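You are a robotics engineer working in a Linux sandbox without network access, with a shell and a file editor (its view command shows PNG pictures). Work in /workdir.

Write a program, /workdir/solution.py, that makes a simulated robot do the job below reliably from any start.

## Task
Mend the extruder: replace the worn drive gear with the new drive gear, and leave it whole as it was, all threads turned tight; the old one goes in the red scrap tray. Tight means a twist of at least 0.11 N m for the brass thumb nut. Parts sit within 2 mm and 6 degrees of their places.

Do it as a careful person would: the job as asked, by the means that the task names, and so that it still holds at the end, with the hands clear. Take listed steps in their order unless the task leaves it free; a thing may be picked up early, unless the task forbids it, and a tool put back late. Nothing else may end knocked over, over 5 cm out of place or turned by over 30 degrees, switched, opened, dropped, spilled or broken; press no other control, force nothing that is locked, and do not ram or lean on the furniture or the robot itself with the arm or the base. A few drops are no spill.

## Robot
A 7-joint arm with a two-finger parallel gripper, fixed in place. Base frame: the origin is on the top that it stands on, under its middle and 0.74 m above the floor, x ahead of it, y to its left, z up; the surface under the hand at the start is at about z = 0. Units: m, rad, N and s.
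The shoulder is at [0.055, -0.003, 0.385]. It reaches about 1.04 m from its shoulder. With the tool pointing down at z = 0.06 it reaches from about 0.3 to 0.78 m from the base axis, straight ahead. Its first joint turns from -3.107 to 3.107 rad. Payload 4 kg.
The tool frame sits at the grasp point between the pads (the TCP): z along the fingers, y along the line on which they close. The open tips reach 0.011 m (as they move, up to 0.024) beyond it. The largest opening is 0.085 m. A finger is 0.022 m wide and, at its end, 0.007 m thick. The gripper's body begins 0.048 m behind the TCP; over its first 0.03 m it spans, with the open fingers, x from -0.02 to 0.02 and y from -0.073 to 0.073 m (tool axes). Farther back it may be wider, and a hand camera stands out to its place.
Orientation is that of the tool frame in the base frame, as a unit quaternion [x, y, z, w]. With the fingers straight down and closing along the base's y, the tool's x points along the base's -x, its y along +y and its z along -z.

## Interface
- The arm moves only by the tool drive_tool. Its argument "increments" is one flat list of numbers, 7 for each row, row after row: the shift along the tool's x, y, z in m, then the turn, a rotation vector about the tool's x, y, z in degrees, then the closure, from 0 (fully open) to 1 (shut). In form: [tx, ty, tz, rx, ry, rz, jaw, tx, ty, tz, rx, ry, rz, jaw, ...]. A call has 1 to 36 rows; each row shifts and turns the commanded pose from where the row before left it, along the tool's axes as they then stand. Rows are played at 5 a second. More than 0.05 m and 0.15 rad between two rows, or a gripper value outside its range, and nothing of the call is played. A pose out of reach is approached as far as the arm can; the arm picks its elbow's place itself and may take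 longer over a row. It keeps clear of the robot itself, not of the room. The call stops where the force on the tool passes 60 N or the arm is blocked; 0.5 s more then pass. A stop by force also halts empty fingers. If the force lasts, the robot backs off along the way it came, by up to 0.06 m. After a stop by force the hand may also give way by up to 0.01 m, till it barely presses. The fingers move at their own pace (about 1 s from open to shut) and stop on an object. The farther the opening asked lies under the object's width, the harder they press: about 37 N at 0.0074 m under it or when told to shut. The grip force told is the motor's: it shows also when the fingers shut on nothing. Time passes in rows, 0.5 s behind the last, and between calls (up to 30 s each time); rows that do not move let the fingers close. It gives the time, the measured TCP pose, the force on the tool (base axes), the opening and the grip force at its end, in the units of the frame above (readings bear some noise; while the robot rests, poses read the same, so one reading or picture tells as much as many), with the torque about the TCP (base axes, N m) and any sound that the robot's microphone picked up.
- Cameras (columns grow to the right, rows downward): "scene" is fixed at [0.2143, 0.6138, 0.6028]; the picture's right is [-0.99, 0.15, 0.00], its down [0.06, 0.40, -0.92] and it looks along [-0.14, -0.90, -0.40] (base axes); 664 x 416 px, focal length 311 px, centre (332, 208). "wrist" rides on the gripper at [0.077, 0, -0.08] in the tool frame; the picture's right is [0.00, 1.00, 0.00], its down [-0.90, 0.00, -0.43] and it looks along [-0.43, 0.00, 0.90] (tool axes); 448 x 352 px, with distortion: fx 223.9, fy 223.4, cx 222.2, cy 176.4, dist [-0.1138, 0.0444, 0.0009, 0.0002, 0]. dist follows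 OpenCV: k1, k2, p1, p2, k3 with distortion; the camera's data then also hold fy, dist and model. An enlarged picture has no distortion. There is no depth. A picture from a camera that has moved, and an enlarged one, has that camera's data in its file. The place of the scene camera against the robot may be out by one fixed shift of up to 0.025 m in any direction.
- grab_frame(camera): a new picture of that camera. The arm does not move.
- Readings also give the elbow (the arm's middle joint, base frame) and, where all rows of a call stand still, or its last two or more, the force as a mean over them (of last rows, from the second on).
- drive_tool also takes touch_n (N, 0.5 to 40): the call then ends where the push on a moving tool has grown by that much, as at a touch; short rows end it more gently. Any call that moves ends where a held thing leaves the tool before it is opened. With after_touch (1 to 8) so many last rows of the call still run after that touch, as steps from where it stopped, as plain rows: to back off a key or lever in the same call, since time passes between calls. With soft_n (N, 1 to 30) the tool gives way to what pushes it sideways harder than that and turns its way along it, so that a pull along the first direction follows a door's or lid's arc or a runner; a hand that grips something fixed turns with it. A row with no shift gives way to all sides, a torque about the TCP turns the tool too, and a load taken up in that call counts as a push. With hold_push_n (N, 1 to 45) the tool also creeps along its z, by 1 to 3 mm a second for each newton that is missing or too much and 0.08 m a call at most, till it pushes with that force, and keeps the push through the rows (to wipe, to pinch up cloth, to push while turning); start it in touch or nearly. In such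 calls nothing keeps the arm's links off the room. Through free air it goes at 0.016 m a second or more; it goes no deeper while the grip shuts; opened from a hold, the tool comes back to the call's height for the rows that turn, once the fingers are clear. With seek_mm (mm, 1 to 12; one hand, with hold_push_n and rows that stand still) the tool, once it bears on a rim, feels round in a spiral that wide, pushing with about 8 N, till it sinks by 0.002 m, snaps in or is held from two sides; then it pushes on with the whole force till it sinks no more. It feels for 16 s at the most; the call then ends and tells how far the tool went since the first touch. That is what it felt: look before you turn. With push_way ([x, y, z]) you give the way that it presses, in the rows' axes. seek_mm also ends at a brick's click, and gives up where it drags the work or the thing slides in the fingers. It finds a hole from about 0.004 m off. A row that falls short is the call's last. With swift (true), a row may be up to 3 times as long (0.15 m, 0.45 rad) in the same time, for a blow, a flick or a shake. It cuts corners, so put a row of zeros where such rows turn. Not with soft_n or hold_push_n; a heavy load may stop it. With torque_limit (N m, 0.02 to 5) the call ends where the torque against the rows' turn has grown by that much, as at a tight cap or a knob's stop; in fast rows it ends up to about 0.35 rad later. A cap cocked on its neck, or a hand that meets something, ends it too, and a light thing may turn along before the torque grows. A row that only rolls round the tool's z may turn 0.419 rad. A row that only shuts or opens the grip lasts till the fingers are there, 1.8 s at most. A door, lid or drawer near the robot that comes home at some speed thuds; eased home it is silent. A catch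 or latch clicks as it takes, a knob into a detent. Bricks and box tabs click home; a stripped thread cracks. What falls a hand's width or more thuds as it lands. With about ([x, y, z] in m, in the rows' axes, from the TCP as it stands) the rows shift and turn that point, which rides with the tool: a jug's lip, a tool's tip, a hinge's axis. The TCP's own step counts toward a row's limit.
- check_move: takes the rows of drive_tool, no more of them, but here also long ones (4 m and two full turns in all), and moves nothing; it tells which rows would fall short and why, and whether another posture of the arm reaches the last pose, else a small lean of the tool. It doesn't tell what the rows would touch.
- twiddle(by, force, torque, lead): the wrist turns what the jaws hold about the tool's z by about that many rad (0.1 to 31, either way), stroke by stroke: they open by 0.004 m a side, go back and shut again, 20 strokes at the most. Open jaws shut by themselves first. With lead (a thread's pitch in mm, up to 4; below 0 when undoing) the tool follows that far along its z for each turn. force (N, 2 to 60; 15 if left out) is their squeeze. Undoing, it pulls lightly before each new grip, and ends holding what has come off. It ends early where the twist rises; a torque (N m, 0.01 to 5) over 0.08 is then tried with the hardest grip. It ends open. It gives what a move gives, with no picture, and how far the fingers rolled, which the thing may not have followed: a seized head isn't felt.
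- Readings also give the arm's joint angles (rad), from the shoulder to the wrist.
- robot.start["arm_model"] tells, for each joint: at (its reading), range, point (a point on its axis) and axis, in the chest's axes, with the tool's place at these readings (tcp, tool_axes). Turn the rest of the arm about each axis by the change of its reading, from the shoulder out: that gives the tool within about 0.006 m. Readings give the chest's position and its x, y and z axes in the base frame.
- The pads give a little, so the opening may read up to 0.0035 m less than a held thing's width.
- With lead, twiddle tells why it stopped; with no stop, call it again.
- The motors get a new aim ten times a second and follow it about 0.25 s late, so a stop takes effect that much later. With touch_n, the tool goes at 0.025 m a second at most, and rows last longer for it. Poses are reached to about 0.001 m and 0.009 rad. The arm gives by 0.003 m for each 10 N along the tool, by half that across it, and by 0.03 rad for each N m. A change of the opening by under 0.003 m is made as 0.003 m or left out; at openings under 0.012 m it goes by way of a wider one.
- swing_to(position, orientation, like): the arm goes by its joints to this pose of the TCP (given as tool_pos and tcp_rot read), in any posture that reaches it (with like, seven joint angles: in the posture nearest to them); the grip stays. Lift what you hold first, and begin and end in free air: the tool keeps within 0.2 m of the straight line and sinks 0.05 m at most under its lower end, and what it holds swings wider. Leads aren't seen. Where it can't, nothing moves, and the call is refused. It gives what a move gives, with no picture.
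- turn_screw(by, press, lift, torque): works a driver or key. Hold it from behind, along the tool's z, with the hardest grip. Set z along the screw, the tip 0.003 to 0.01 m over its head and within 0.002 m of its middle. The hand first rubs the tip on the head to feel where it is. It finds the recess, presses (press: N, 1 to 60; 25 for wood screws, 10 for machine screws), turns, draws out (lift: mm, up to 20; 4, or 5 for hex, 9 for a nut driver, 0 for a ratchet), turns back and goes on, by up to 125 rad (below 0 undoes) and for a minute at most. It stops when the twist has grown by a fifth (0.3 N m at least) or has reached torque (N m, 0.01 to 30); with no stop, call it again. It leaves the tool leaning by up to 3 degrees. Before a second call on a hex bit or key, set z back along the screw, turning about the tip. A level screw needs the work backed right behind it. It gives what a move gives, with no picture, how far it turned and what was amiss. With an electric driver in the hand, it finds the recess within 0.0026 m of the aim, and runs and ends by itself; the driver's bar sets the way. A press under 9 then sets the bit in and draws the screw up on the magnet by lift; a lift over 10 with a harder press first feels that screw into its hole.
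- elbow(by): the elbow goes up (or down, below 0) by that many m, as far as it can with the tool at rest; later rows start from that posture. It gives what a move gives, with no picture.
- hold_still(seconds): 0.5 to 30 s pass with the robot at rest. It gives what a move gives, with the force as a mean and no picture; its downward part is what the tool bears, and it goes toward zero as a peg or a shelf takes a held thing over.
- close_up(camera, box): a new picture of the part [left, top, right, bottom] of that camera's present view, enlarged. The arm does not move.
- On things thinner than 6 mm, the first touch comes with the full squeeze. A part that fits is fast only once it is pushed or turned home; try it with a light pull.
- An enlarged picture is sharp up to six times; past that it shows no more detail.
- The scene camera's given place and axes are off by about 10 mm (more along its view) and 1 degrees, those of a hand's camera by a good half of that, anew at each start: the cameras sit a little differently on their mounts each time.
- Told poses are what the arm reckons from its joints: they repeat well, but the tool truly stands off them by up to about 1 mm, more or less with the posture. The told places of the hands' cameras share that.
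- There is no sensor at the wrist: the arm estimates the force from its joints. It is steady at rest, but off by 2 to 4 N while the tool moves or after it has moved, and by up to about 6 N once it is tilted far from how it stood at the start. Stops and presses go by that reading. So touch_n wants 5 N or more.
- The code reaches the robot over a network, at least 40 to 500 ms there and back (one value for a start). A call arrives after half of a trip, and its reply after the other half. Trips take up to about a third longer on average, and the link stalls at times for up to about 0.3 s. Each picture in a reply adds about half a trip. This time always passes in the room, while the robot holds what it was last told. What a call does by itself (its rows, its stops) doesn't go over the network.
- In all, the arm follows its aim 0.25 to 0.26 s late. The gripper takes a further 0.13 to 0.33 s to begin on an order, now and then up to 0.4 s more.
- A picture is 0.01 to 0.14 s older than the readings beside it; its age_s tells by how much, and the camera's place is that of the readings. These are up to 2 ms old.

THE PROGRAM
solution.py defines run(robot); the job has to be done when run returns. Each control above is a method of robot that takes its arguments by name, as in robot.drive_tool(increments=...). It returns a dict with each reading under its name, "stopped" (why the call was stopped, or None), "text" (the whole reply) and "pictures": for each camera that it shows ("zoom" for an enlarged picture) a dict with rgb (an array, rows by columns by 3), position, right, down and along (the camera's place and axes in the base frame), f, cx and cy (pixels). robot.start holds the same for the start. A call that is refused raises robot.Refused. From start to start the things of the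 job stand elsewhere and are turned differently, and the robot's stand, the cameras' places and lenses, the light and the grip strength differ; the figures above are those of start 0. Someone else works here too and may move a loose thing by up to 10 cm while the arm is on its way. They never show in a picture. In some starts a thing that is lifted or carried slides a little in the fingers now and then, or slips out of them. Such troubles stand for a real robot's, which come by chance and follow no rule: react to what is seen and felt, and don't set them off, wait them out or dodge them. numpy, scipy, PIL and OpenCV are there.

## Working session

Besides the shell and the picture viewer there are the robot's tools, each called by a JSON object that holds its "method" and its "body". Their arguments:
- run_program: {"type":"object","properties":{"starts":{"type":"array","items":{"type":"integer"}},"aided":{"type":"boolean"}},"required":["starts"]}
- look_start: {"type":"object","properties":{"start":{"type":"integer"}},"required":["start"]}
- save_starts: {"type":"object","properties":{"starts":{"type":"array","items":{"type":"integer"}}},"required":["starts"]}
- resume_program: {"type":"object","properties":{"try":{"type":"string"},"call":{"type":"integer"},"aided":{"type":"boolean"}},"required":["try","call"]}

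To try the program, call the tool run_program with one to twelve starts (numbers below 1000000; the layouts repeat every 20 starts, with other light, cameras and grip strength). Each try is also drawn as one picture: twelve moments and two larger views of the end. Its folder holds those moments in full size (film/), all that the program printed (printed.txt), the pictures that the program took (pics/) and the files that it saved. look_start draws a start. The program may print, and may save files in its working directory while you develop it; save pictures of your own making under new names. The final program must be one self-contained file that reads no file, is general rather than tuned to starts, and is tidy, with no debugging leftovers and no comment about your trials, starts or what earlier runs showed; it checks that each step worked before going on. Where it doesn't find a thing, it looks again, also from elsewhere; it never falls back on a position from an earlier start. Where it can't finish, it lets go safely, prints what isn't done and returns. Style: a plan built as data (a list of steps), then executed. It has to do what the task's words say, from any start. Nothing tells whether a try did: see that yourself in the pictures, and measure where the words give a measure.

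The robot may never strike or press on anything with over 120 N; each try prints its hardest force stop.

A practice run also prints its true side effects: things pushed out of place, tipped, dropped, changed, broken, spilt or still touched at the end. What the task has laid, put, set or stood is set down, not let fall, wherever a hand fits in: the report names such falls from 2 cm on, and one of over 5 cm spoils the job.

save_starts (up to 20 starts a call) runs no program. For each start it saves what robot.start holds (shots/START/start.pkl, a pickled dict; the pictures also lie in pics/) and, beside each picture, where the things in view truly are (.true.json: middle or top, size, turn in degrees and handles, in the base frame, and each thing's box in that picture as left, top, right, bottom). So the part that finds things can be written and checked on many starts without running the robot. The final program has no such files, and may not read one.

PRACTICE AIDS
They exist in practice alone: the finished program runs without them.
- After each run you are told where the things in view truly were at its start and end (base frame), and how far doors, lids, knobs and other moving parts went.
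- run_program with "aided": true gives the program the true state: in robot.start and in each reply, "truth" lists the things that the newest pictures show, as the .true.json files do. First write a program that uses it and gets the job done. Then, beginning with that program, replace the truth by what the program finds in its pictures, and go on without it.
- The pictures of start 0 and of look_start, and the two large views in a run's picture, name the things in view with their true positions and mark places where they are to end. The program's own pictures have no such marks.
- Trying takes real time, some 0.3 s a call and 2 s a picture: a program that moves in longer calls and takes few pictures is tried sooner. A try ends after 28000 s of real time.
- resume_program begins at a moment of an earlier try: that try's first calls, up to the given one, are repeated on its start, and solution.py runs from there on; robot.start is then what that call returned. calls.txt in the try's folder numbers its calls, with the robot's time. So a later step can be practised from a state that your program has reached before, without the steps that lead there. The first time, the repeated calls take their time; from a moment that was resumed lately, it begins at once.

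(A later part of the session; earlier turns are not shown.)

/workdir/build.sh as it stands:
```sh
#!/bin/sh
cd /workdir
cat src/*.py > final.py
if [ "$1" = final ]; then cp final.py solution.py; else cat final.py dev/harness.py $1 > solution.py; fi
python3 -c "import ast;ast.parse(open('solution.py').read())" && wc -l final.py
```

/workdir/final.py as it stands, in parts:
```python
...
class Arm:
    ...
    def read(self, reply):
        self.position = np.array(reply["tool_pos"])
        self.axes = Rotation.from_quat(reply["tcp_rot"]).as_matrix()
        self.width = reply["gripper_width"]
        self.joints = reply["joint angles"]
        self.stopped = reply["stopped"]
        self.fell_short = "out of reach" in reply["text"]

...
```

```bash
cd /workdir && for s in 217 42; do echo == $s; grep -n -A9 "FAKE\|left the tool" runs/033_start$s/log.txt | grep -v search | cut -c1-210 | head -75; done; tail -22 runs/033_start42/log.txt | cut -c1-200
```

```text
== 217
108:  65  156.7     FAKE ('front nut', 'low')
109-  66  158.2     ~drive 4  p=[  18.6 -107.4   40.4] y=180.0 F=[-2.6, 2.0, -0.8] Tz=0.03 w=17.6 g=42.9 j3=0.17 
110-  66  158.2    ! set_down Slipped()
111-  66  158.2   ! park Slipped()
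112-  66  158.2  ! take_off Slipped()
113-  66  158.2  > recover(front nut)
114-  66  158.2   > put_aside(front nut)
115-  67  160.3    ~drive 7 ['touch_n'] p=[  18.3 -107.3   26.1] y=180.0 F=[-1.5, 0.3, 1.6] Tz=0.14 w=17.6 g=42.4 j3=0.16 ['stopped in row 7: the force on the tool changed by as much a']
116-  68  161.8    ~drive 2  p=[  18.3 -107.3   26.1] y=180.0 F=[-1.2, 0.1, 1.6] Tz=0.14 w=25.6 g=0.0 j3=0.16 
117-  68  161.8   > is_seated(front nut)
--
119:  69  163.7    FAKE ('front nut', 'stale')
120-  70  164.6    ~drive 1  p=[  18.  -107.6  140. ] y=180.0 F=[-2.1, 2.0, -0.8] Tz=-0.07 w=25.6 g=0.0 j3=0.22 
121-  71  166.1    ~drive 4  p=[-15.7 -15.6 140.5] y=180.0 F=[-1.4, 1.0, 0.0] Tz=-0.01 w=60.5 g=0.0 j3=0.20 
123-  72  166.1    = on_seat(front nut, 0.006) -> None 
124-  73  169.2    ~drive 10  p=[-15.3 -15.1 139.8] y=248.8 F=[-1.5, 1.1, 0.7] Tz=0.07 w=60.5 g=0.2 j3=-0.11 
126-  74  169.2    = on_seat(front nut, 0.006) -> None 
127-  74  169.2   = is_seated -> False 
128-  74  169.2   > pick_up(front nut)
--
290: 159  346.3    FAKE ('rear nut', 'high')
291- 160  347.8    ~drive 4  p=[-11.1 -96.1 140. ] y=179.9 F=[-0.8, 1.0, 1.3] Tz=-0.07 w=18.0 g=43.0 j3=0.23 
292- 160  347.8   ! park Slipped()
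293- 160  347.8  ! take_off Slipped()
294- 160  347.8  > recover(rear nut)
295- 160  347.8   > put_aside(rear nut)
296- 160  347.8    > stand_back()
297- 161  349.5     ~drive 5  p=[ -0.3 -89.9 220.4] y=215.1 F=[-1.6, 0.4, 0.1] Tz=-0.04 w=17.6 g=42.8 j3=0.10 
298- 162  350.4     ~swing 0  p=[  0.1 -89.8 220.1] y=215.1 F=[-2.9, -0.8, 0.8] Tz=-0.11 w=17.6 g=42.4 j3=0.10 
299- 163  350.4     frame new(-23,-161,14) sink(-1,0,75) fan(-1,0,85) nut(18,-108,9) nut(0,-90,204) tray(-140,-111,20)
--
409: 220  427.1    FAKE ('fan', 'high')
410- 221  428.6    ~drive 4  p=[ 114.9 -101.1  139.5] y=179.9 F=[-2.0, 0.2, 0.2] Tz=-0.06 w=40.0 g=41.5 j3=0.26 
411- 221  428.6   ! park Slipped()
412- 221  428.6  ! take_off Slipped()
413- 221  428.6  > recover(fan)
414- 221  428.6   > put_aside(fan)
415- 221  428.6    > stand_back()
416- 222  430.3     ~drive 5  p=[ -0.6 -90.5 221. ] y=215.1 F=[-1.1, 2.8, 0.5] Tz=0.04 w=40.0 g=41.1 j3=0.13 
417- 223  431.2     ~swing 0  p=[  0.3 -90.4 220. ] y=214.9 F=[-1.4, 2.2, 1.0] Tz=0.05 w=40.0 g=41.6 j3=0.11 
418- 224  431.2     frame new(-23,-161,14) sink(-1,0,75) fan(-1,-90,206) nut(18,-108,9) nut(-42,-96,9) tray(-140,-111,20)
--
532: 284  514.2     FAKE ('heat sink', 'low')
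533- 285  515.7     ~drive 4  p=[109.5 -51.8  38.2] y=225.0 F=[-1.2, 1.7, 1.4] Tz=0.08 w=40.0 g=41.1 j3=0.03 
534- 285  515.7    ! set_down Slipped()
535- 285  515.7   ! park Slipped()
536- 285  515.7  ! take_off Slipped()
537- 285  515.7  > recover(heat sink)
538- 285  515.7   > put_aside(heat sink)
539- 286  517.8    ~drive 6 ['touch_n'] p=[109. -52.  25.] y=225.0 F=[-1.9, 2.3, 1.4] Tz=0.05 w=40.0 g=41.8 j3=0.02 ['stopped in row 6: the force on the tool changed by as much a']
540- 287  519.7    ~drive 2  p=[109. -52.  25.] y=225.0 F=[-1.8, 2.1, 0.8] Tz=0.04 w=51.5 g=0.0 j3=0.02 
541- 287  519.7   > is_seated(heat sink)
== 42
97:  60  156.4     FAKE ('front nut', 'low')
98-  61  158.1     ~drive 4  p=[ -18.4 -107.9   40.6] y=179.7 F=[0.6, 1.5, -0.8] Tz=0.15 w=17.6 g=38.6 j3=0.01 
99-  61  158.1    ! set_down Slipped()
100-  61  158.1   ! park Slipped()
101-  61  158.1  ! take_off Slipped()
102-  61  158.1  > recover(front nut)
103-  61  158.1   > put_aside(front nut)
104-  62  160.4    ~drive 7 ['touch_n'] p=[ -18.6 -108.    26.1] y=179.7 F=[0.4, 1.6, 0.3] Tz=0.13 w=17.6 g=38.9 j3=0.01 ['stopped in row 7: the force on the tool changed by as much a']
105-  63  162.3    ~drive 2  p=[ -18.5 -108.    26.1] y=179.7 F=[0.3, 1.6, 0.2] Tz=0.16 w=24.4 g=0.2 j3=0.01 
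106-  63  162.3   > is_seated(front nut)
--
108:  64  164.4    FAKE ('front nut', 'stale')
109-  65  165.5    ~drive 1  p=[ -18.5 -108.   140.1] y=179.7 F=[1.0, 1.3, -0.7] Tz=-0.1 w=24.4 g=0.1 j3=-0.05 
110-  66  167.2    ~drive 4  p=[-15.7 -15.3 139.5] y=180.3 F=[0.5, 1.5, 0.6] Tz=0.02 w=60.5 g=0.2 j3=-0.09 
112-  67  167.2    = on_seat(front nut, 0.006) -> None 
113-  68  170.8    ~drive 10  p=[-15.4 -15.9 139.6] y=249.0 F=[0.1, 0.8, -0.8] Tz=-0.03 w=60.5 g=0.1 j3=-0.38 
115-  69  170.8    = on_seat(front nut, 0.006) -> None 
116-  69  170.8   = is_seated -> False 
117-  69  170.8   > pick_up(front nut)
--
241: 135  332.6    FAKE ('rear nut', 'high')
242- 136  334.3    ~drive 4  p=[-30.1 -77.9 139.8] y=180.2 F=[1.3, 1.0, 0.5] Tz=0.09 w=17.6 g=39.0 j3=-0.18 
243- 136  334.3   ! park Slipped()
244- 136  334.3  ! take_off Slipped()
245- 136  334.3  > recover(rear nut)
246- 136  334.3   > put_aside(rear nut)
247- 136  334.3    > stand_back()
248- 137  336.3     ~drive 5  p=[  0.2 -89.9 220.8] y=215.0 F=[0.9, -0.3, -0.8] Tz=-0.12 w=17.6 g=39.0 j3=-0.56 
249- 138  337.6     ~swing 0  p=[ -0.3 -90.3 220.7] y=215.0 F=[0.9, -0.3, -0.6] Tz=0.0 w=17.6 g=39.0 j3=-0.68 
250- 139  337.6     frame new(-5,-178,14) sink(1,-1,75) fan(1,-1,85) nut(-18,-109,9) nut(0,-91,204) tray(-140,-111,20)
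--
360: 196  427.6    FAKE ('fan', 'high')
361- 197  429.3    ~drive 4  p=[-86.6   3.3 139.7] y=224.9 F=[0.5, 0.2, -0.1] Tz=-0.09 w=40.0 g=38.5 j3=-0.51 
362- 197  429.3   ! park Slipped()
363- 197  429.3  ! take_off Slipped()
364- 197  429.3  > recover(fan)
365- 197  429.3   > put_aside(fan)
366- 197  429.3    > stand_back()
367- 198  431.0     ~drive 4  p=[  1.3 -89.7 220.3] y=215.1 F=[0.1, 0.5, 0.7] Tz=0.1 w=40.0 g=39.1 j3=-0.67 
368- 199  432.1     ~swing 0  p=[ -0.2 -89.8 220. ] y=215.1 F=[0.1, 0.6, 0.5] Tz=0.05 w=40.0 g=38.6 j3=-0.67 
369- 200  432.1     frame new(-5,-178,14) sink(1,-1,75) fan(0,-90,206) nut(-18,-109,9) nut(-60,-79,9) tray(-140,-111,20)
--
483: 260  527.9     FAKE ('heat sink', 'low')
484- 261  529.6     ~drive 4  p=[ -59.1 -156.3   38.1] y=180.0 F=[0.5, 1.4, 0.1] Tz=0.16 w=40.0 g=39.2 j3=-0.02 
485- 261  529.6    ! set_down Slipped()
486- 261  529.6   ! park Slipped()
487- 261  529.6  ! take_off Slipped()
488- 261  529.6  > recover(heat sink)
489- 261  529.6   > put_aside(heat sink)
490- 262  531.9    ~drive 6 ['touch_n'] p=[ -59.4 -156.    24.8] y=180.0 F=[0.9, 0.5, 0.6] Tz=0.16 w=40.0 g=38.8 j3=-0.01 ['stopped in row 6: the force on the tool changed by as much a']
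491- 263  534.0    ~drive 2  p=[ -59.4 -156.    24.8] y=180.0 F=[1.1, 0.3, 0.3] Tz=0.16 w=51.5 g=0.0 j3=-0.01 
492- 263  534.0   > is_seated(heat sink)
 312  619.7   = reach_down -> True 
 313  621.6    ~drive 2  p=[ 0.1 -0.3 77.9] y=180.0 F=[1.1, 3.0, -0.2] Tz=0.22 w=13.2 g=39.6 j3=-0.05 
 314  621.6      search GEAR <[-0.2  0.4 61.8] -9.3 s0.73>
 314  621.6   = take(worn gear, <[ 0.  0. 62.] 0.0 s0.00>) -> True 
 314  621.6     hold [ 0.4  0.7 15.9] lean -0.1 <[-0.3  0.4 62. ] 0.0 s0.00> true worn [ 0.6 -0.8 62. ] yaw -0 tilt 0
 315  624.1   ~drive 4  p=[-0.  -0.1 94.3] y=179.9 F=[0.8, 0.1, -0.9] Tz=-0.16 w=13.2 g=38.4 j3=-0.09 
 316  625.6   ~drive 3  p=[ -0.4   0.4 140.3] y=180.0 F=[0.9, 0.1, -1.2] Tz=-0.08 w=13.2 g=39.1 j3=-0.25 
 316  625.6  > withdraw()
 316  625.6   > put_aside(worn gear)
 316  625.6    > stand_back()
 317  627.7     ~drive 5  p=[ -0.  -90.1 220.2] y=215.1 F=[1.0, 1.3, -0.7] Tz=0.04 w=13.2 g=38.8 j3=-0.65 
 318  628.9     ~swing 0  p=[  0.2 -90.1 219.9] y=215.1 F=[0.8, 1.0, -0.4] Tz=0.05 w=13.2 g=38.6 j3=-0.65 
 319  628.9     frame new(-5,-178,14) sink(-60,-162,11) fan(-106,-19,10) nut(-18,-109,9) nut(-60,-79,9) worn(0,-90,204) tray(-140,-111,20)
 319  628.9    = stand_back -> . 
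 320  628.9     = in_reach([ -0.1 -66.    0. ], 4.712, (-0.002002)) -> True 
 320  628.9    = free_spot(worn gear, .) -> ([ -0.1 -66.    0. ],4.712) 
 321  632.4    ~drive 8  p=[  0.1 -66.3 140.9] y=270.1 F=[1.2, 0.7, -0.5] Tz=0.11 w=13.2 g=38.6 j3=-0.57 
 322  640.5    ~drive 36 ['touch_n'] p=[  0.3 -65.7  35.7] y=270.0 F=[1.2, 0.5, 1.0] Tz=0.19 w=13.2 g=38.7 j3=0.34 
 323  642.3    ~drive 5 ['touch_n'] p=[ -0.5 -65.9  29.8] y=270.0 F=[2.1, 0.7, 2.1] Tz=0.14 w=13.2 g=38.5 j3=0.35 ['stopped in row 5: the force on the tool changed by as much a']
 324  644.0    ~drive 2  p=[ -0.3 -65.8  29.7] y=270.0 F=[2.2, 0.6, 1.3] Tz=0.13 w=18.5 g=0.1 j3=0.35 
 325  646.3   ~drive 6  p=[  0.3 -65.3 140.3] y=270.0 F=[0.4, 0.9, 1.1] Tz=-0.13 w=18.5 g=0.0 j3=-0.56 
 326  649.8   ~drive 12  p=[ -0.2 -80.2 251.1] y=179.9 F=[1.2, -0.6, -0.4] Tz=-0.08 w=18.5 g=0.0 j3=-0.48 
```

```bash
cd /workdir && ./build.sh final && md5sum solution.py && awk 'length>120' solution.py; rm -rf src_033; cp -r src src_033
```

```text
1384 final.py
0081b80717298e95b9fa51938694e458  solution.py
```

{"method": "run_program", "body": {"starts": [300,301,302,304,305,306,307,308,309,317,321,322]}}

```text
start 300: the program ran to its end; ended at 767 s after 352 calls; force stops 0; side effects: none; picture: runs/034_start300/film.png
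truly, at the start (base frame, m): new drive gear middle [0.348, -0.345, 0.007], turned 75.0 degrees; extruder heat sink middle [0.282, -0.43, 0.069], turned 90.0 degrees; extruder fan middle [0.282, -0.43, 0.079], turned 90.0 degrees; brass thumb nut middle [0.298, -0.446, 0.089], turned 90.0 degrees; brass thumb nut middle [0.266, -0.414, 0.089], turned 90.0 degrees; red scrap tray top [0.392, -0.57, 0.004], turned 90.0 degrees
truly, at the end (base frame, m): extruder heat sink middle [0.283, -0.43, 0.069], turned 90.0 degrees; extruder fan middle [0.282, -0.429, 0.08], turned 90.0 degrees; brass thumb nut middle [0.298, -0.446, 0.089], turned -126.0 degrees; brass thumb nut middle [0.266, -0.414, 0.089], turned -129.0 degrees; worn drive gear middle [0.392, -0.57, 0.011], turned 90.0 degrees; red scrap tray top [0.392, -0.57, 0.004], turned 90.0 degrees; red scrap tray middle [0.392, -0.57, 0.01], turned 90.0 degrees; leaflet middle [0.105, -0.35, 0.133], turned 91.0 degrees; nozzle case middle [0.377, -0.725, 0.025], turned 90.0 degrees; nozzle wire case middle [0.442, -0.75, 0.031], turned 90.0 degrees
The extruder is mended.

start 301: the program ran to its end; ended at 748 s after 350 calls; force stops 0; side effects: none; picture: runs/034_start301/film.png
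truly, at the start (base frame, m): new drive gear middle [0.171, 0.242, 0.007], turned -158.0 degrees; extruder heat sink middle [0.317, 0.15, 0.069], turned -135.0 degrees; extruder fan middle [0.317, 0.15, 0.079], turned -135.0 degrees; brass thumb nut middle [0.317, 0.172, 0.089], turned -135.0 degrees; brass thumb nut middle [0.317, 0.128, 0.089], turned -135.0 degrees; red scrap tray top [0.338, 0.327, 0.004], turned -135.0 degrees; nozzle case middle [0.458, 0.426, 0.025], turned -135.0 degrees; nozzle wire case middle [0.43, 0.489, 0.031], turned -135.0 degrees; red scrap tray middle [0.338, 0.327, 0.01], turned -135.0 degrees; bed spray bottle middle [0.508, 0.532, 0.05], turned -135.0 degrees
truly, at the end (base frame, m): extruder heat sink middle [0.317, 0.149, 0.069], turned -135.0 degrees; extruder fan middle [0.317, 0.15, 0.08], turned -135.0 degrees; brass thumb nut middle [0.317, 0.172, 0.089], turned 10.0 degrees; brass thumb nut middle [0.317, 0.128, 0.089], turned 17.0 degrees; worn drive gear middle [0.339, 0.327, 0.011], turned -135.0 degrees; red scrap tray top [0.338, 0.327, 0.004], turned -135.0 degrees; red scrap tray middle [0.338, 0.327, 0.01], turned -135.0 degrees; nozzle case middle [0.458, 0.426, 0.025], turned -135.0 degrees; leaflet middle [0.438, -0.102, 0.133], turned -142.0 degrees; nozzle wire case middle [0.43, 0.489, 0.031], turned -135.0 degrees
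The extruder is mended.

start 302: the program ran to its end; ended at 757 s after 353 calls; force stops 0; side effects: none; picture: runs/034_start302/film.png
truly, at the start (base frame, m): new drive gear middle [0.335, 0.059, 0.007], turned -150.0 degrees; extruder heat sink middle [0.33, -0.118, 0.069], turned -180.0 degrees; extruder fan middle [0.33, -0.118, 0.079], turned -180.0 degrees; brass thumb nut middle [0.346, -0.102, 0.089], turned -180.0 degrees; brass thumb nut middle [0.314, -0.134, 0.089], turned -180.0 degrees; red scrap tray top [0.47, -0.008, 0.004], turned 180.0 degrees; leaflet middle [0.225, -0.353, 0.133], turned 163.0 degrees; red scrap tray middle [0.47, -0.008, 0.01], turned 180.0 degrees
truly, at the end (base frame, m): extruder heat sink middle [0.329, -0.118, 0.069], turned -180.0 degrees; extruder fan middle [0.329, -0.118, 0.08], turned -180.0 degrees; brass thumb nut middle [0.346, -0.102, 0.089], turned -40.0 degrees; brass thumb nut middle [0.314, -0.134, 0.089], turned -11.0 degrees; worn drive gear middle [0.471, -0.009, 0.011], turned -180.0 degrees; red scrap tray top [0.47, -0.008, 0.004], turned 180.0 degrees; red scrap tray middle [0.47, -0.008, 0.01], turned 180.0 degrees; leaflet middle [0.225, -0.353, 0.133], turned 163.0 degrees; nozzle case middle [0.625, -0.023, 0.025], turned 180.0 degrees; nozzle wire case middle [0.65, 0.042, 0.031], turned 180.0 degrees
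The extruder is mended.

start 304: the program ran to its end; ended at 807 s after 355 calls; force stops 0; side effects: none; picture: runs/034_start304/film.png
truly, at the start (base frame, m): new drive gear middle [0.353, 0.392, 0.007], turned 168.0 degrees; extruder heat sink middle [0.43, 0.282, 0.069], turned -180.0 degrees; extruder fan middle [0.43, 0.282, 0.079], turned -180.0 degrees; brass thumb nut middle [0.446, 0.298, 0.089], turned -180.0 degrees; brass thumb nut middle [0.414, 0.266, 0.089], turned -180.0 degrees; red scrap tray top [0.57, 0.392, 0.004], turned 180.0 degrees; red scrap tray middle [0.57, 0.392, 0.01], turned 180.0 degrees; leaflet middle [0.418, 0.014, 0.133], turned 169.0 degrees; nozzle case middle [0.725, 0.377, 0.025], turned 180.0 degrees
truly, at the end (base frame, m): extruder heat sink middle [0.43, 0.282, 0.069], turned -180.0 degrees; extruder fan middle [0.429, 0.282, 0.08], turned 180.0 degrees; brass thumb nut middle [0.446, 0.298, 0.089], turned -33.0 degrees; brass thumb nut middle [0.414, 0.266, 0.089], turned -38.0 degrees; worn drive gear middle [0.57, 0.392, 0.011], turned -180.0 degrees; red scrap tray top [0.571, 0.393, 0.004], turned 180.0 degrees; red scrap tray middle [0.571, 0.393, 0.01], turned 180.0 degrees; nozzle case middle [0.725, 0.377, 0.025], turned 180.0 degrees; leaflet middle [0.418, 0.014, 0.133], turned 169.0 degrees; nozzle wire case middle [0.75, 0.442, 0.031], turned 180.0 degrees
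The extruder is mended.

start 305: the program ran to its end; ended at 828 s after 353 calls; force stops 0; side effects: none; picture: runs/034_start305/film.png
truly, at the start (base frame, m): new drive gear middle [0.441, -0.345, 0.007], turned 89.0 degrees; extruder heat sink middle [0.332, -0.43, 0.069], turned 90.0 degrees; extruder fan middle [0.332, -0.43, 0.079], turned 90.0 degrees; brass thumb nut middle [0.347, -0.446, 0.089], turned 90.0 degrees; brass thumb nut middle [0.316, -0.415, 0.089], turned 90.0 degrees; red scrap tray top [0.442, -0.57, 0.004], turned 90.0 degrees; leaflet middle [0.147, -0.348, 0.133], turned 101.0 degrees
truly, at the end (base frame, m): extruder heat sink middle [0.332, -0.43, 0.069], turned 90.0 degrees; extruder fan middle [0.332, -0.43, 0.08], turned 90.0 degrees; brass thumb nut middle [0.347, -0.446, 0.089], turned -125.0 degrees; brass thumb nut middle [0.316, -0.415, 0.089], turned -128.0 degrees; worn drive gear middle [0.443, -0.571, 0.011], turned 90.0 degrees; red scrap tray top [0.442, -0.57, 0.004], turned 90.0 degrees; red scrap tray middle [0.442, -0.57, 0.01], turned 90.0 degrees; leaflet middle [0.147, -0.348, 0.133], turned 101.0 degrees; nozzle case middle [0.427, -0.725, 0.025], turned 90.0 degrees; nozzle wire case middle [0.492, -0.75, 0.031], turned 90.0 degrees
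The extruder is mended.

start 306: the program ran to its end; ended at 793 s after 392 calls; force stops 0; side effects: none; picture: runs/034_start306/film.png
truly, at the start (base frame, m): new drive gear middle [0.21, 0.22, 0.007], turned -100.0 degrees; extruder heat sink middle [0.317, 0.15, 0.069], turned -135.0 degrees; extruder fan middle [0.317, 0.15, 0.079], turned -135.0 degrees; brass thumb nut middle [0.317, 0.172, 0.089], turned -135.0 degrees; brass thumb nut middle [0.317, 0.128, 0.089], turned -135.0 degrees; red scrap tray top [0.338, 0.327, 0.004], turned -135.0 degrees; red scrap tray middle [0.338, 0.327, 0.01], turned -135.0 degrees; nozzle case middle [0.458, 0.426, 0.025], turned -135.0 degrees; nozzle wire case middle [0.43, 0.489, 0.031], turned -135.0 degrees; bed spray bottle middle [0.508, 0.532, 0.05], turned -135.0 degrees; leaflet middle [0.362, -0.057, 0.133], turned -142.0 degrees
truly, at the end (base frame, m): extruder heat sink middle [0.317, 0.15, 0.069], turned -135.0 degrees; extruder fan middle [0.316, 0.15, 0.08], turned -135.0 degrees; brass thumb nut middle [0.317, 0.172, 0.089], turned 8.0 degrees; brass thumb nut middle [0.317, 0.128, 0.089], turned 33.0 degrees; worn drive gear middle [0.338, 0.327, 0.011], turned -135.0 degrees; red scrap tray top [0.338, 0.327, 0.004], turned -135.0 degrees; red scrap tray middle [0.338, 0.327, 0.01], turned -135.0 degrees; leaflet middle [0.362, -0.057, 0.133], turned -142.0 degrees; nozzle case middle [0.458, 0.426, 0.025], turned -135.0 degrees; nozzle wire case middle [0.43, 0.489, 0.031], turned -135.0 degrees
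The extruder is mended.

start 307: the program ran to its end; ended at 754 s after 348 calls; force stops 0; side effects: none; picture: runs/034_start307/film.png
truly, at the start (base frame, m): new drive gear middle [0.35, 0.405, 0.007], turned 152.0 degrees; extruder heat sink middle [0.43, 0.282, 0.069], turned -180.0 degrees; extruder fan middle [0.43, 0.282, 0.079], turned -180.0 degrees; brass thumb nut middle [0.446, 0.298, 0.089], turned -180.0 degrees; brass thumb nut middle [0.414, 0.266, 0.089], turned -180.0 degrees; red scrap tray top [0.57, 0.392, 0.004], turned 180.0 degrees; leaflet middle [0.358, 0.076, 0.133], turned -173.0 degrees
truly, at the end (base frame, m): extruder heat sink middle [0.43, 0.282, 0.069], turned 180.0 degrees; extruder fan middle [0.43, 0.282, 0.08], turned -180.0 degrees; brass thumb nut middle [0.446, 0.298, 0.089], turned -34.0 degrees; brass thumb nut middle [0.414, 0.266, 0.089], turned -34.0 degrees; worn drive gear middle [0.57, 0.392, 0.011], turned 180.0 degrees; red scrap tray top [0.57, 0.392, 0.004], turned -180.0 degrees; red scrap tray middle [0.57, 0.392, 0.01], turned -180.0 degrees; leaflet middle [0.358, 0.076, 0.133], turned -173.0 degrees; nozzle case middle [0.725, 0.377, 0.025], turned 180.0 degrees; nozzle wire case middle [0.75, 0.442, 0.031], turned 180.0 degrees
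The extruder is mended.

start 308: the program ran to its end; ended at 846 s after 361 calls; force stops 0; side effects: none; picture: runs/034_start308/film.png
truly, at the start (base frame, m): new drive gear middle [0.443, -0.357, 0.007], turned 88.0 degrees; extruder heat sink middle [0.282, -0.43, 0.069], turned 90.0 degrees; extruder fan middle [0.282, -0.43, 0.079], turned 90.0 degrees; brass thumb nut middle [0.297, -0.446, 0.089], turned 90.0 degrees; brass thumb nut middle [0.266, -0.415, 0.089], turned 90.0 degrees; red scrap tray top [0.392, -0.57, 0.004], turned 90.0 degrees; leaflet middle [0.122, -0.382, 0.133], turned 88.0 degrees; red scrap tray middle [0.392, -0.57, 0.01], turned 90.0 degrees; nozzle case middle [0.377, -0.725, 0.025], turned 90.0 degrees
truly, at the end (base frame, m): extruder heat sink middle [0.282, -0.431, 0.069], turned 90.0 degrees; extruder fan middle [0.282, -0.43, 0.08], turned 90.0 degrees; brass thumb nut middle [0.297, -0.446, 0.089], turned -129.0 degrees; brass thumb nut middle [0.266, -0.415, 0.089], turned -145.0 degrees; worn drive gear middle [0.393, -0.571, 0.011], turned 90.0 degrees; red scrap tray top [0.392, -0.57, 0.004], turned 90.0 degrees; red scrap tray middle [0.392, -0.57, 0.01], turned 90.0 degrees; leaflet middle [0.122, -0.382, 0.133], turned 88.0 degrees; nozzle case middle [0.377, -0.725, 0.025], turned 90.0 degrees; nozzle wire case middle [0.442, -0.75, 0.031], turned 90.0 degrees
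The extruder is mended.

start 309: the program ran to its end; ended at 725 s after 349 calls; force stops 0; side effects: none; picture: runs/034_start309/film.png
truly, at the start (base frame, m): new drive gear middle [0.261, 0.24, 0.007], turned -156.0 degrees; extruder heat sink middle [0.317, 0.15, 0.069], turned -135.0 degrees; extruder fan middle [0.317, 0.15, 0.079], turned -135.0 degrees; brass thumb nut middle [0.317, 0.172, 0.089], turned -135.0 degrees; brass thumb nut middle [0.317, 0.128, 0.089], turned -135.0 degrees; red scrap tray top [0.338, 0.327, 0.004], turned -135.0 degrees; leaflet middle [0.382, -0.032, 0.133], turned -128.0 degrees
truly, at the end (base frame, m): extruder heat sink middle [0.317, 0.15, 0.069], turned -136.0 degrees; extruder fan middle [0.317, 0.15, 0.08], turned -135.0 degrees; brass thumb nut middle [0.317, 0.172, 0.089], turned 16.0 degrees; brass thumb nut middle [0.317, 0.128, 0.089], turned 10.0 degrees; worn drive gear middle [0.339, 0.328, 0.011], turned -135.0 degrees; red scrap tray top [0.338, 0.327, 0.004], turned -135.0 degrees; red scrap tray middle [0.338, 0.327, 0.01], turned -135.0 degrees; leaflet middle [0.382, -0.032, 0.133], turned -128.0 degrees; nozzle case middle [0.458, 0.426, 0.025], turned -135.0 degrees; nozzle wire case middle [0.43, 0.489, 0.031], turned -135.0 degrees
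The extruder is mended.

start 317: the program ran to its end; ended at 826 s after 391 calls; force stops 0; side effects: none; picture: runs/034_start317/film.png
truly, at the start (base frame, m): new drive gear middle [0.443, -0.453, 0.007], turned 64.0 degrees; extruder heat sink middle [0.282, -0.43, 0.069], turned 90.0 degrees; extruder fan middle [0.282, -0.43, 0.079], turned 90.0 degrees; brass thumb nut middle [0.298, -0.446, 0.089], turned 90.0 degrees; brass thumb nut middle [0.266, -0.414, 0.089], turned 90.0 degrees; red scrap tray top [0.392, -0.57, 0.004], turned 90.0 degrees; red scrap tray middle [0.392, -0.57, 0.01], turned 90.0 degrees
truly, at the end (base frame, m): extruder heat sink middle [0.282, -0.43, 0.069], turned 90.0 degrees; extruder fan middle [0.281, -0.431, 0.08], turned 90.0 degrees; brass thumb nut middle [0.298, -0.446, 0.089], turned -130.0 degrees; brass thumb nut middle [0.266, -0.414, 0.089], turned -133.0 degrees; worn drive gear middle [0.392, -0.572, 0.011], turned 54.0 degrees; red scrap tray top [0.392, -0.57, 0.004], turned 90.0 degrees; red scrap tray middle [0.392, -0.57, 0.01], turned 90.0 degrees; leaflet middle [0.0, -0.367, 0.133], turned 110.0 degrees
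The extruder is mended.

start 321: the program ran to its end; ended at 976 s after 484 calls; force stops 0; side effects: none; picture: runs/034_start321/film.png
truly, at the start (base frame, m): new drive gear middle [0.171, 0.242, 0.007], turned -158.0 degrees; extruder heat sink middle [0.317, 0.15, 0.069], turned -135.0 degrees; extruder fan middle [0.317, 0.15, 0.079], turned -135.0 degrees; brass thumb nut middle [0.317, 0.172, 0.089], turned -135.0 degrees; brass thumb nut middle [0.317, 0.128, 0.089], turned -135.0 degrees; red scrap tray top [0.338, 0.327, 0.004], turned -135.0 degrees; nozzle case middle [0.458, 0.426, 0.025], turned -135.0 degrees; nozzle wire case middle [0.43, 0.489, 0.031], turned -135.0 degrees; red scrap tray middle [0.338, 0.327, 0.01], turned -135.0 degrees; bed spray bottle middle [0.508, 0.532, 0.05], turned -135.0 degrees
truly, at the end (base frame, m): extruder heat sink middle [0.317, 0.149, 0.069], turned -135.0 degrees; extruder fan middle [0.317, 0.15, 0.08], turned -135.0 degrees; brass thumb nut middle [0.317, 0.172, 0.089], turned 132.0 degrees; brass thumb nut middle [0.317, 0.128, 0.089], turned 27.0 degrees; worn drive gear middle [0.338, 0.329, 0.011], turned -135.0 degrees; red scrap tray top [0.338, 0.327, 0.004], turned -135.0 degrees; red scrap tray middle [0.338, 0.327, 0.01], turned -135.0 degrees; nozzle case middle [0.458, 0.426, 0.025], turned -135.0 degrees; leaflet middle [0.438, -0.102, 0.133], turned -142.0 degrees; nozzle wire case middle [0.43, 0.489, 0.031], turned -135.0 degrees
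The extruder is mended.

start 322: the program ran to its end; ended at 725 s after 350 calls; force stops 0; side effects: none; picture: runs/034_start322/film.png
truly, at the start (base frame, m): new drive gear middle [0.335, 0.059, 0.007], turned -150.0 degrees; extruder heat sink middle [0.33, -0.118, 0.069], turned -180.0 degrees; extruder fan middle [0.33, -0.118, 0.079], turned -180.0 degrees; brass thumb nut middle [0.346, -0.102, 0.089], turned -180.0 degrees; brass thumb nut middle [0.314, -0.134, 0.089], turned -180.0 degrees; red scrap tray top [0.47, -0.008, 0.004], turned 180.0 degrees; nozzle case middle [0.625, -0.023, 0.025], turned 180.0 degrees; nozzle wire case middle [0.65, 0.042, 0.031], turned 180.0 degrees; red scrap tray middle [0.47, -0.008, 0.01], turned 180.0 degrees; bed spray bottle middle [0.735, 0.017, 0.05], turned 180.0 degrees
truly, at the end (base frame, m): extruder heat sink middle [0.33, -0.118, 0.069], turned -180.0 degrees; extruder fan middle [0.329, -0.118, 0.08], turned 180.0 degrees; brass thumb nut middle [0.346, -0.102, 0.089], turned -37.0 degrees; brass thumb nut middle [0.314, -0.134, 0.089], turned -4.0 degrees; worn drive gear middle [0.472, -0.008, 0.011], turned -180.0 degrees; red scrap tray top [0.47, -0.008, 0.004], turned -180.0 degrees; red scrap tray middle [0.47, -0.008, 0.01], turned -180.0 degrees; leaflet middle [0.225, -0.353, 0.133], turned 163.0 degrees; nozzle case middle [0.625, -0.023, 0.025], turned 180.0 degrees; nozzle wire case middle [0.65, 0.042, 0.031], turned 180.0 degrees
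The extruder is mended.
```

```bash
cd /workdir && for s in 300 306 317 321; do echo == $s; ls runs/034_start$s/pics | grep -c png; awk '{c=substr($4,1,1); if($4=="check_move")c="k"; if($4=="close_up")c="z"; if($4=="grab_frame")c="F(" $1 ")"; if($4=="swing_to")c="s"; if($4=="drive_tool")c="."; printf "%s", c}' runs/034_start$s/calls.txt; echo; done; ls runs/034_start300/pics | head -20
```

```text
== 300
88
....sF(6)z.zF(10).s.z.z.z.z.z.z.z.sF(29)z.sF(33)k.....z.........z..z....F(58)......sF(66)k.....z.........z..z....F(91)......sF(99)k.....z...F(110)......sF(118)k.....z...F(129)......sF(137).....z...F(147).....z.sF(156)zk.z.z...z.z...z.....z.sF(181)zk.z.z...z.z...z.....z.sF(206)zk.z.z...z..z...z.....z.sF(232)zk.z.z...z.z...z.......z.....z.z....z....z.....z..sF(284)zk.z.z...z.z...z.......z.....z.z....z....z.....z......t......t..zzz.
== 306
101
...sF(5)z.zF(9).s.z.z.z.z.z.z.z.sF(28)z.sF(32)k.....z.........z..z....F(57)......sF(65)k.....z.........z..z....F(90)......sF(98)k.....z...F(109)......sF(117)k.....z...F(128)......sF(136).....z...F(146).....z.sF(155)zk.z.z..sF(165)zzkkkkkk.z.z...z..z..sF(188)k.F(191)......sF(199)zk.z.z...z.z...z.....z.sF(224)zk.z.z...z.z...z.....z.sF(249)zk.z.z...z.z...z.....z.sF(274)zk.z.z...z.z...z......sz.....z.z....z....z.....z..sF(326)zk.z.z...z.z...z.....z.....z.z....z....z.....z......t......t..zzz.
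== 317
108
...sF(5)zz.zF(10).zF(13).s.z.z.z.z.z.z.z.sF(32)z.sF(36)k.....z.........z..z....F(61)......sF(69)k.....z.........z..z....F(94)......sF(102)k.....z...F(113)......sF(121)k.....z...F(132)......sF(140).....z.....z.z.sF(157)zzzk.z.z...z.z..F(174).s....zzz.sF(186)zk.z.z...z..z...z.....z.sF(212)zk.z.z...z..z...z.....z.sF(238)zk.z.z...z..z......z.sF(261)zk.z.z...z.z...z.....z.....z.z....z....z.....z..sF(311)zk.z.z..sF(321)zzzk.z.z...z.z...z.......z.....z.z....z....z.....z......t......t..zzz.
== 321
127
....sF(6)z.zF(10).s.z.z.z.z.z.z.z.sF(29)z.sF(33)k.....z.........z..z....F(58)......sF(66)k.....z.........z..z....F(91)......sF(99)k.....z...F(110)......sF(118)k.....z...F(129)......sF(137).....z...F(147).....z.sF(156)zk.z.z...z..z...z.....z.sF(182)zk.z.z...z.z...z.....z.sF(207)zk.z.z...z.z...z.....z.sF(232)zk.z.z...z.z...z.....z.....z.z....z....z.....z..sF(282)zk.z.z...z.z...z.z.sF(303)zzzzk.z.z...z.z..sF(322)k.F(325)......sF(333)zz.sF(338)zzk.z.z...z.z...z.....z.....z......z..z....sF(383)k.........................sF(411)zz.sF(416)zzk.z.z...z..z...z.....z.....z.z....z....z.....z......t......t..zzz.
000_scene.json
000_scene.png
000_wrist.json
000_wrist.png
007_wrist.json
007_wrist.png
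008_zoom.json
008_zoom.png
010_zoom.json
010_zoom.png
011_wrist.json
011_wrist.png
016_zoom.json
016_zoom.png
019_zoom.json
019_zoom.png
021_zoom.json
021_zoom.png
023_zoom.json
023_zoom.png
```

```bash
cd /workdir && cat > /tmp/m.py <<'EOF'
import cv2, numpy as np, glob, os, re
def seq(s):
    return [l.split() for l in open(f'runs/034_start{s}/calls.txt')]
def pic(s, n):
    f = glob.glob(f'runs/034_start{s}/pics/{n+1:03d}_*.png')
    return cv2.imread(f[0]) if f else np.zeros((352,448,3),np.uint8)
def tile(im, label, w=224, h=176):
    im = cv2.resize(im, (w,h), interpolation=cv2.INTER_AREA); cv2.putText(im, label, (3,14), 0, 0.45, (0,255,255), 1, cv2.LINE_AA); return im
def sheet(ts, cols, out):
    while len(ts) % cols: ts.append(np.zeros_like(ts[0]))
    cv2.imwrite(out, np.vstack([np.hstack(ts[i:i+cols]) for i in range(0,len(ts),cols)]))
# the seat check of the new gear: the close-up just before the viewpoint frame of the sink's pick-up
gear = {300:181,301:None,302:None,304:None,305:None,306:224,307:None,308:None,309:None,317:212,321:182,322:None}
ts=[]
for s,n in gear.items():
    C = seq(s); frames=[int(c[0]) for c in C if c[3]=='grab_frame']
    if n is None: n = frames[-4]
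    z = max(int(c[0]) for c in C if c[3]=='close_up' and int(c[0])<n)
    ts.append(tile(pic(s,z), f'{s} call {z}', 300, 236))
sheet(ts,4,'/tmp/gears.png')
ts=[]
for s,rng in ((306,(155,203)),(317,(140,176)),(317,(311,330)),(321,(282,342))):
    C=seq(s)
    for c in C:
        n=int(c[0])
        if rng[0]<=n<=rng[1] and c[3] in('close_up','grab_frame'): ts.append(tile(pic(s,n), f'{s} {n}',200,157))
sheet(ts,8,'/tmp/extra.png')
EOF
python3 /tmp/m.py
```

```text
(no output)
```

View /tmp/gears.png

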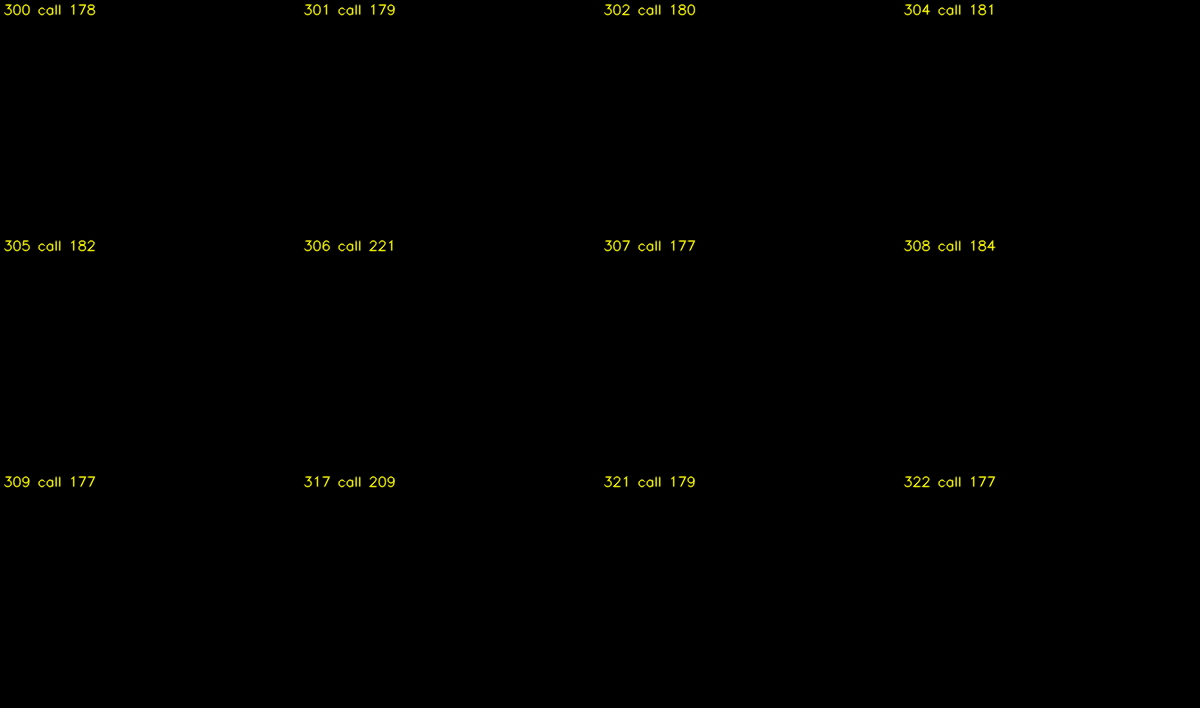

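View /tmp/extra.png

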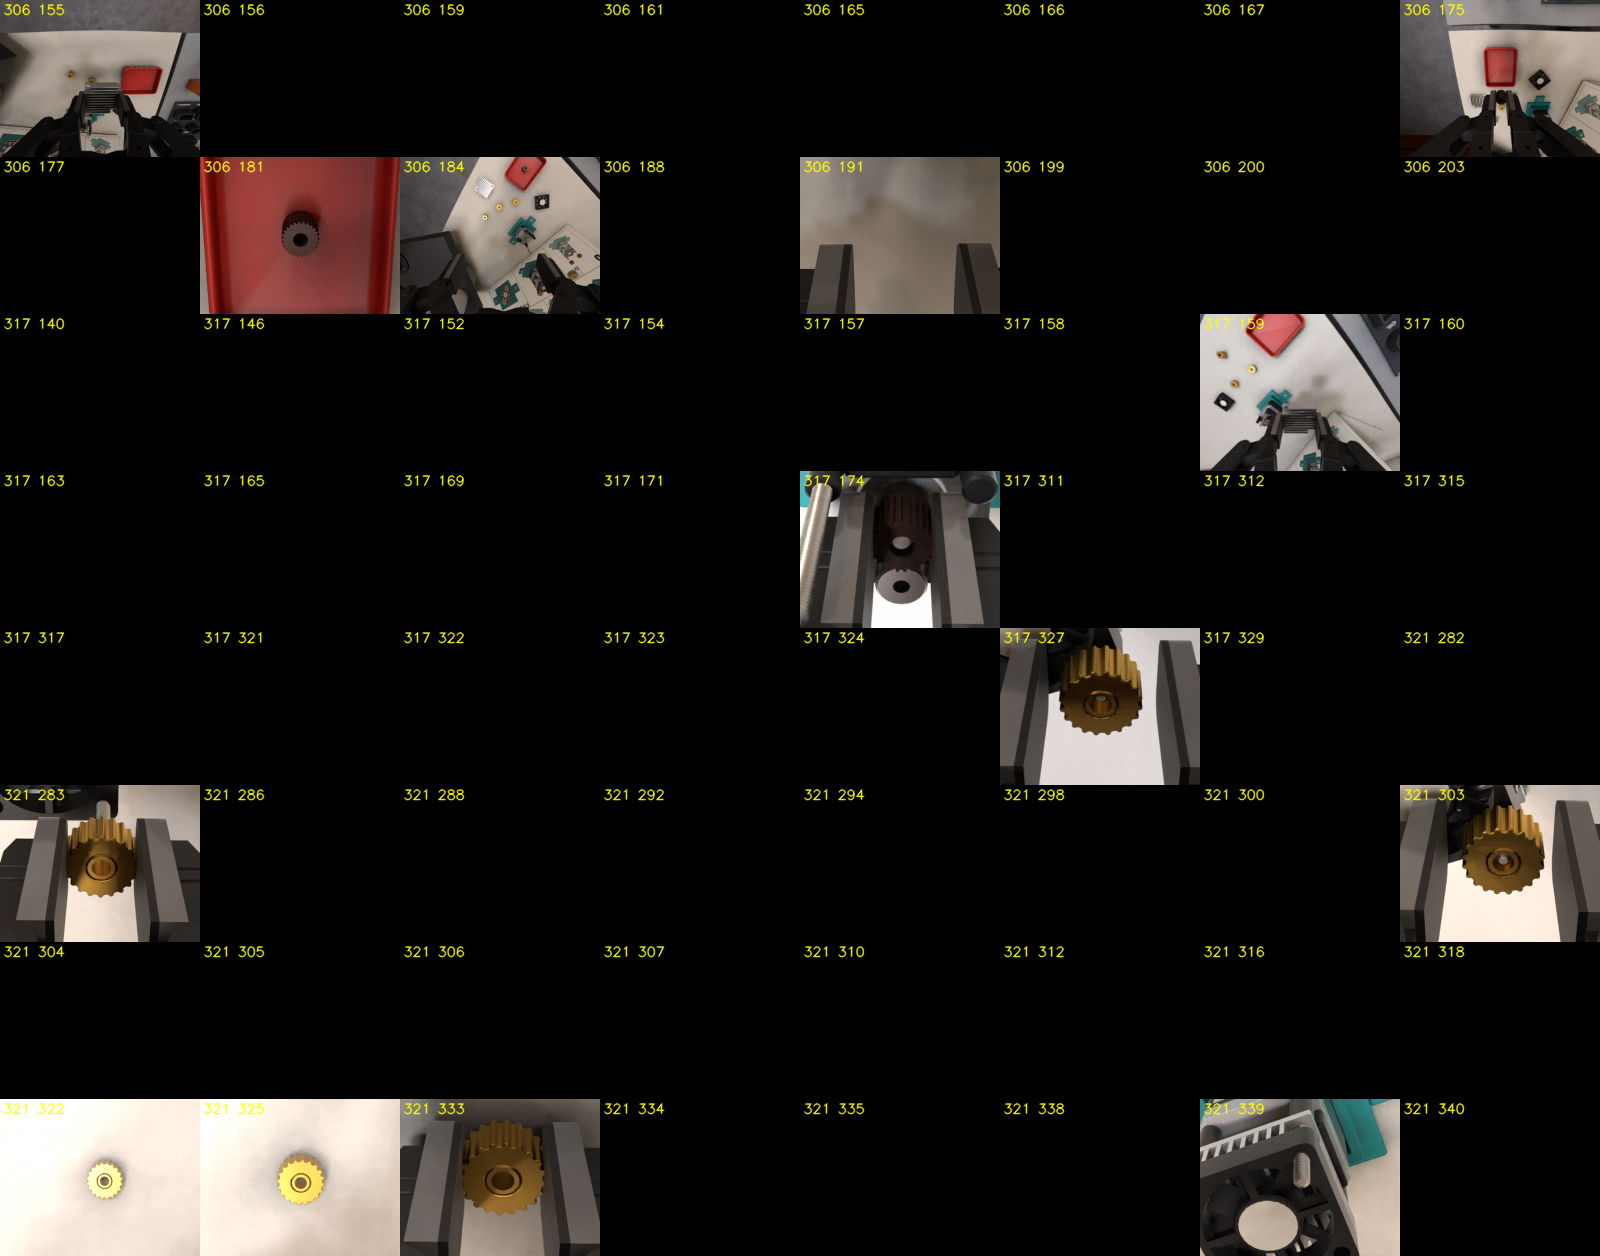

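```bash
cd /workdir && python3 - <<'EOF'
s=open('/tmp/m.py').read()
s=s.replace('''    f = glob.glob(f'runs/034_start{s}/pics/{n+1:03d}_*.png')
    return cv2.imread(f[0]) if f else np.zeros((352,448,3),np.uint8)''','''    calls=[int(c[0]) for c in seq(s) if c[3] in ('close_up','grab_frame')]
    files=[f for f in sorted(glob.glob(f'runs/034_start{s}/pics/*.png')) if not os.path.basename(f).startswith('000')]
    assert len(calls)==len(files),(s,len(calls),len(files))
    return cv2.imread(files[calls.index(n)])''')
open('/tmp/m.py','w').write(s)
EOF
python3 /tmp/m.py
```

```text
(no output)
```

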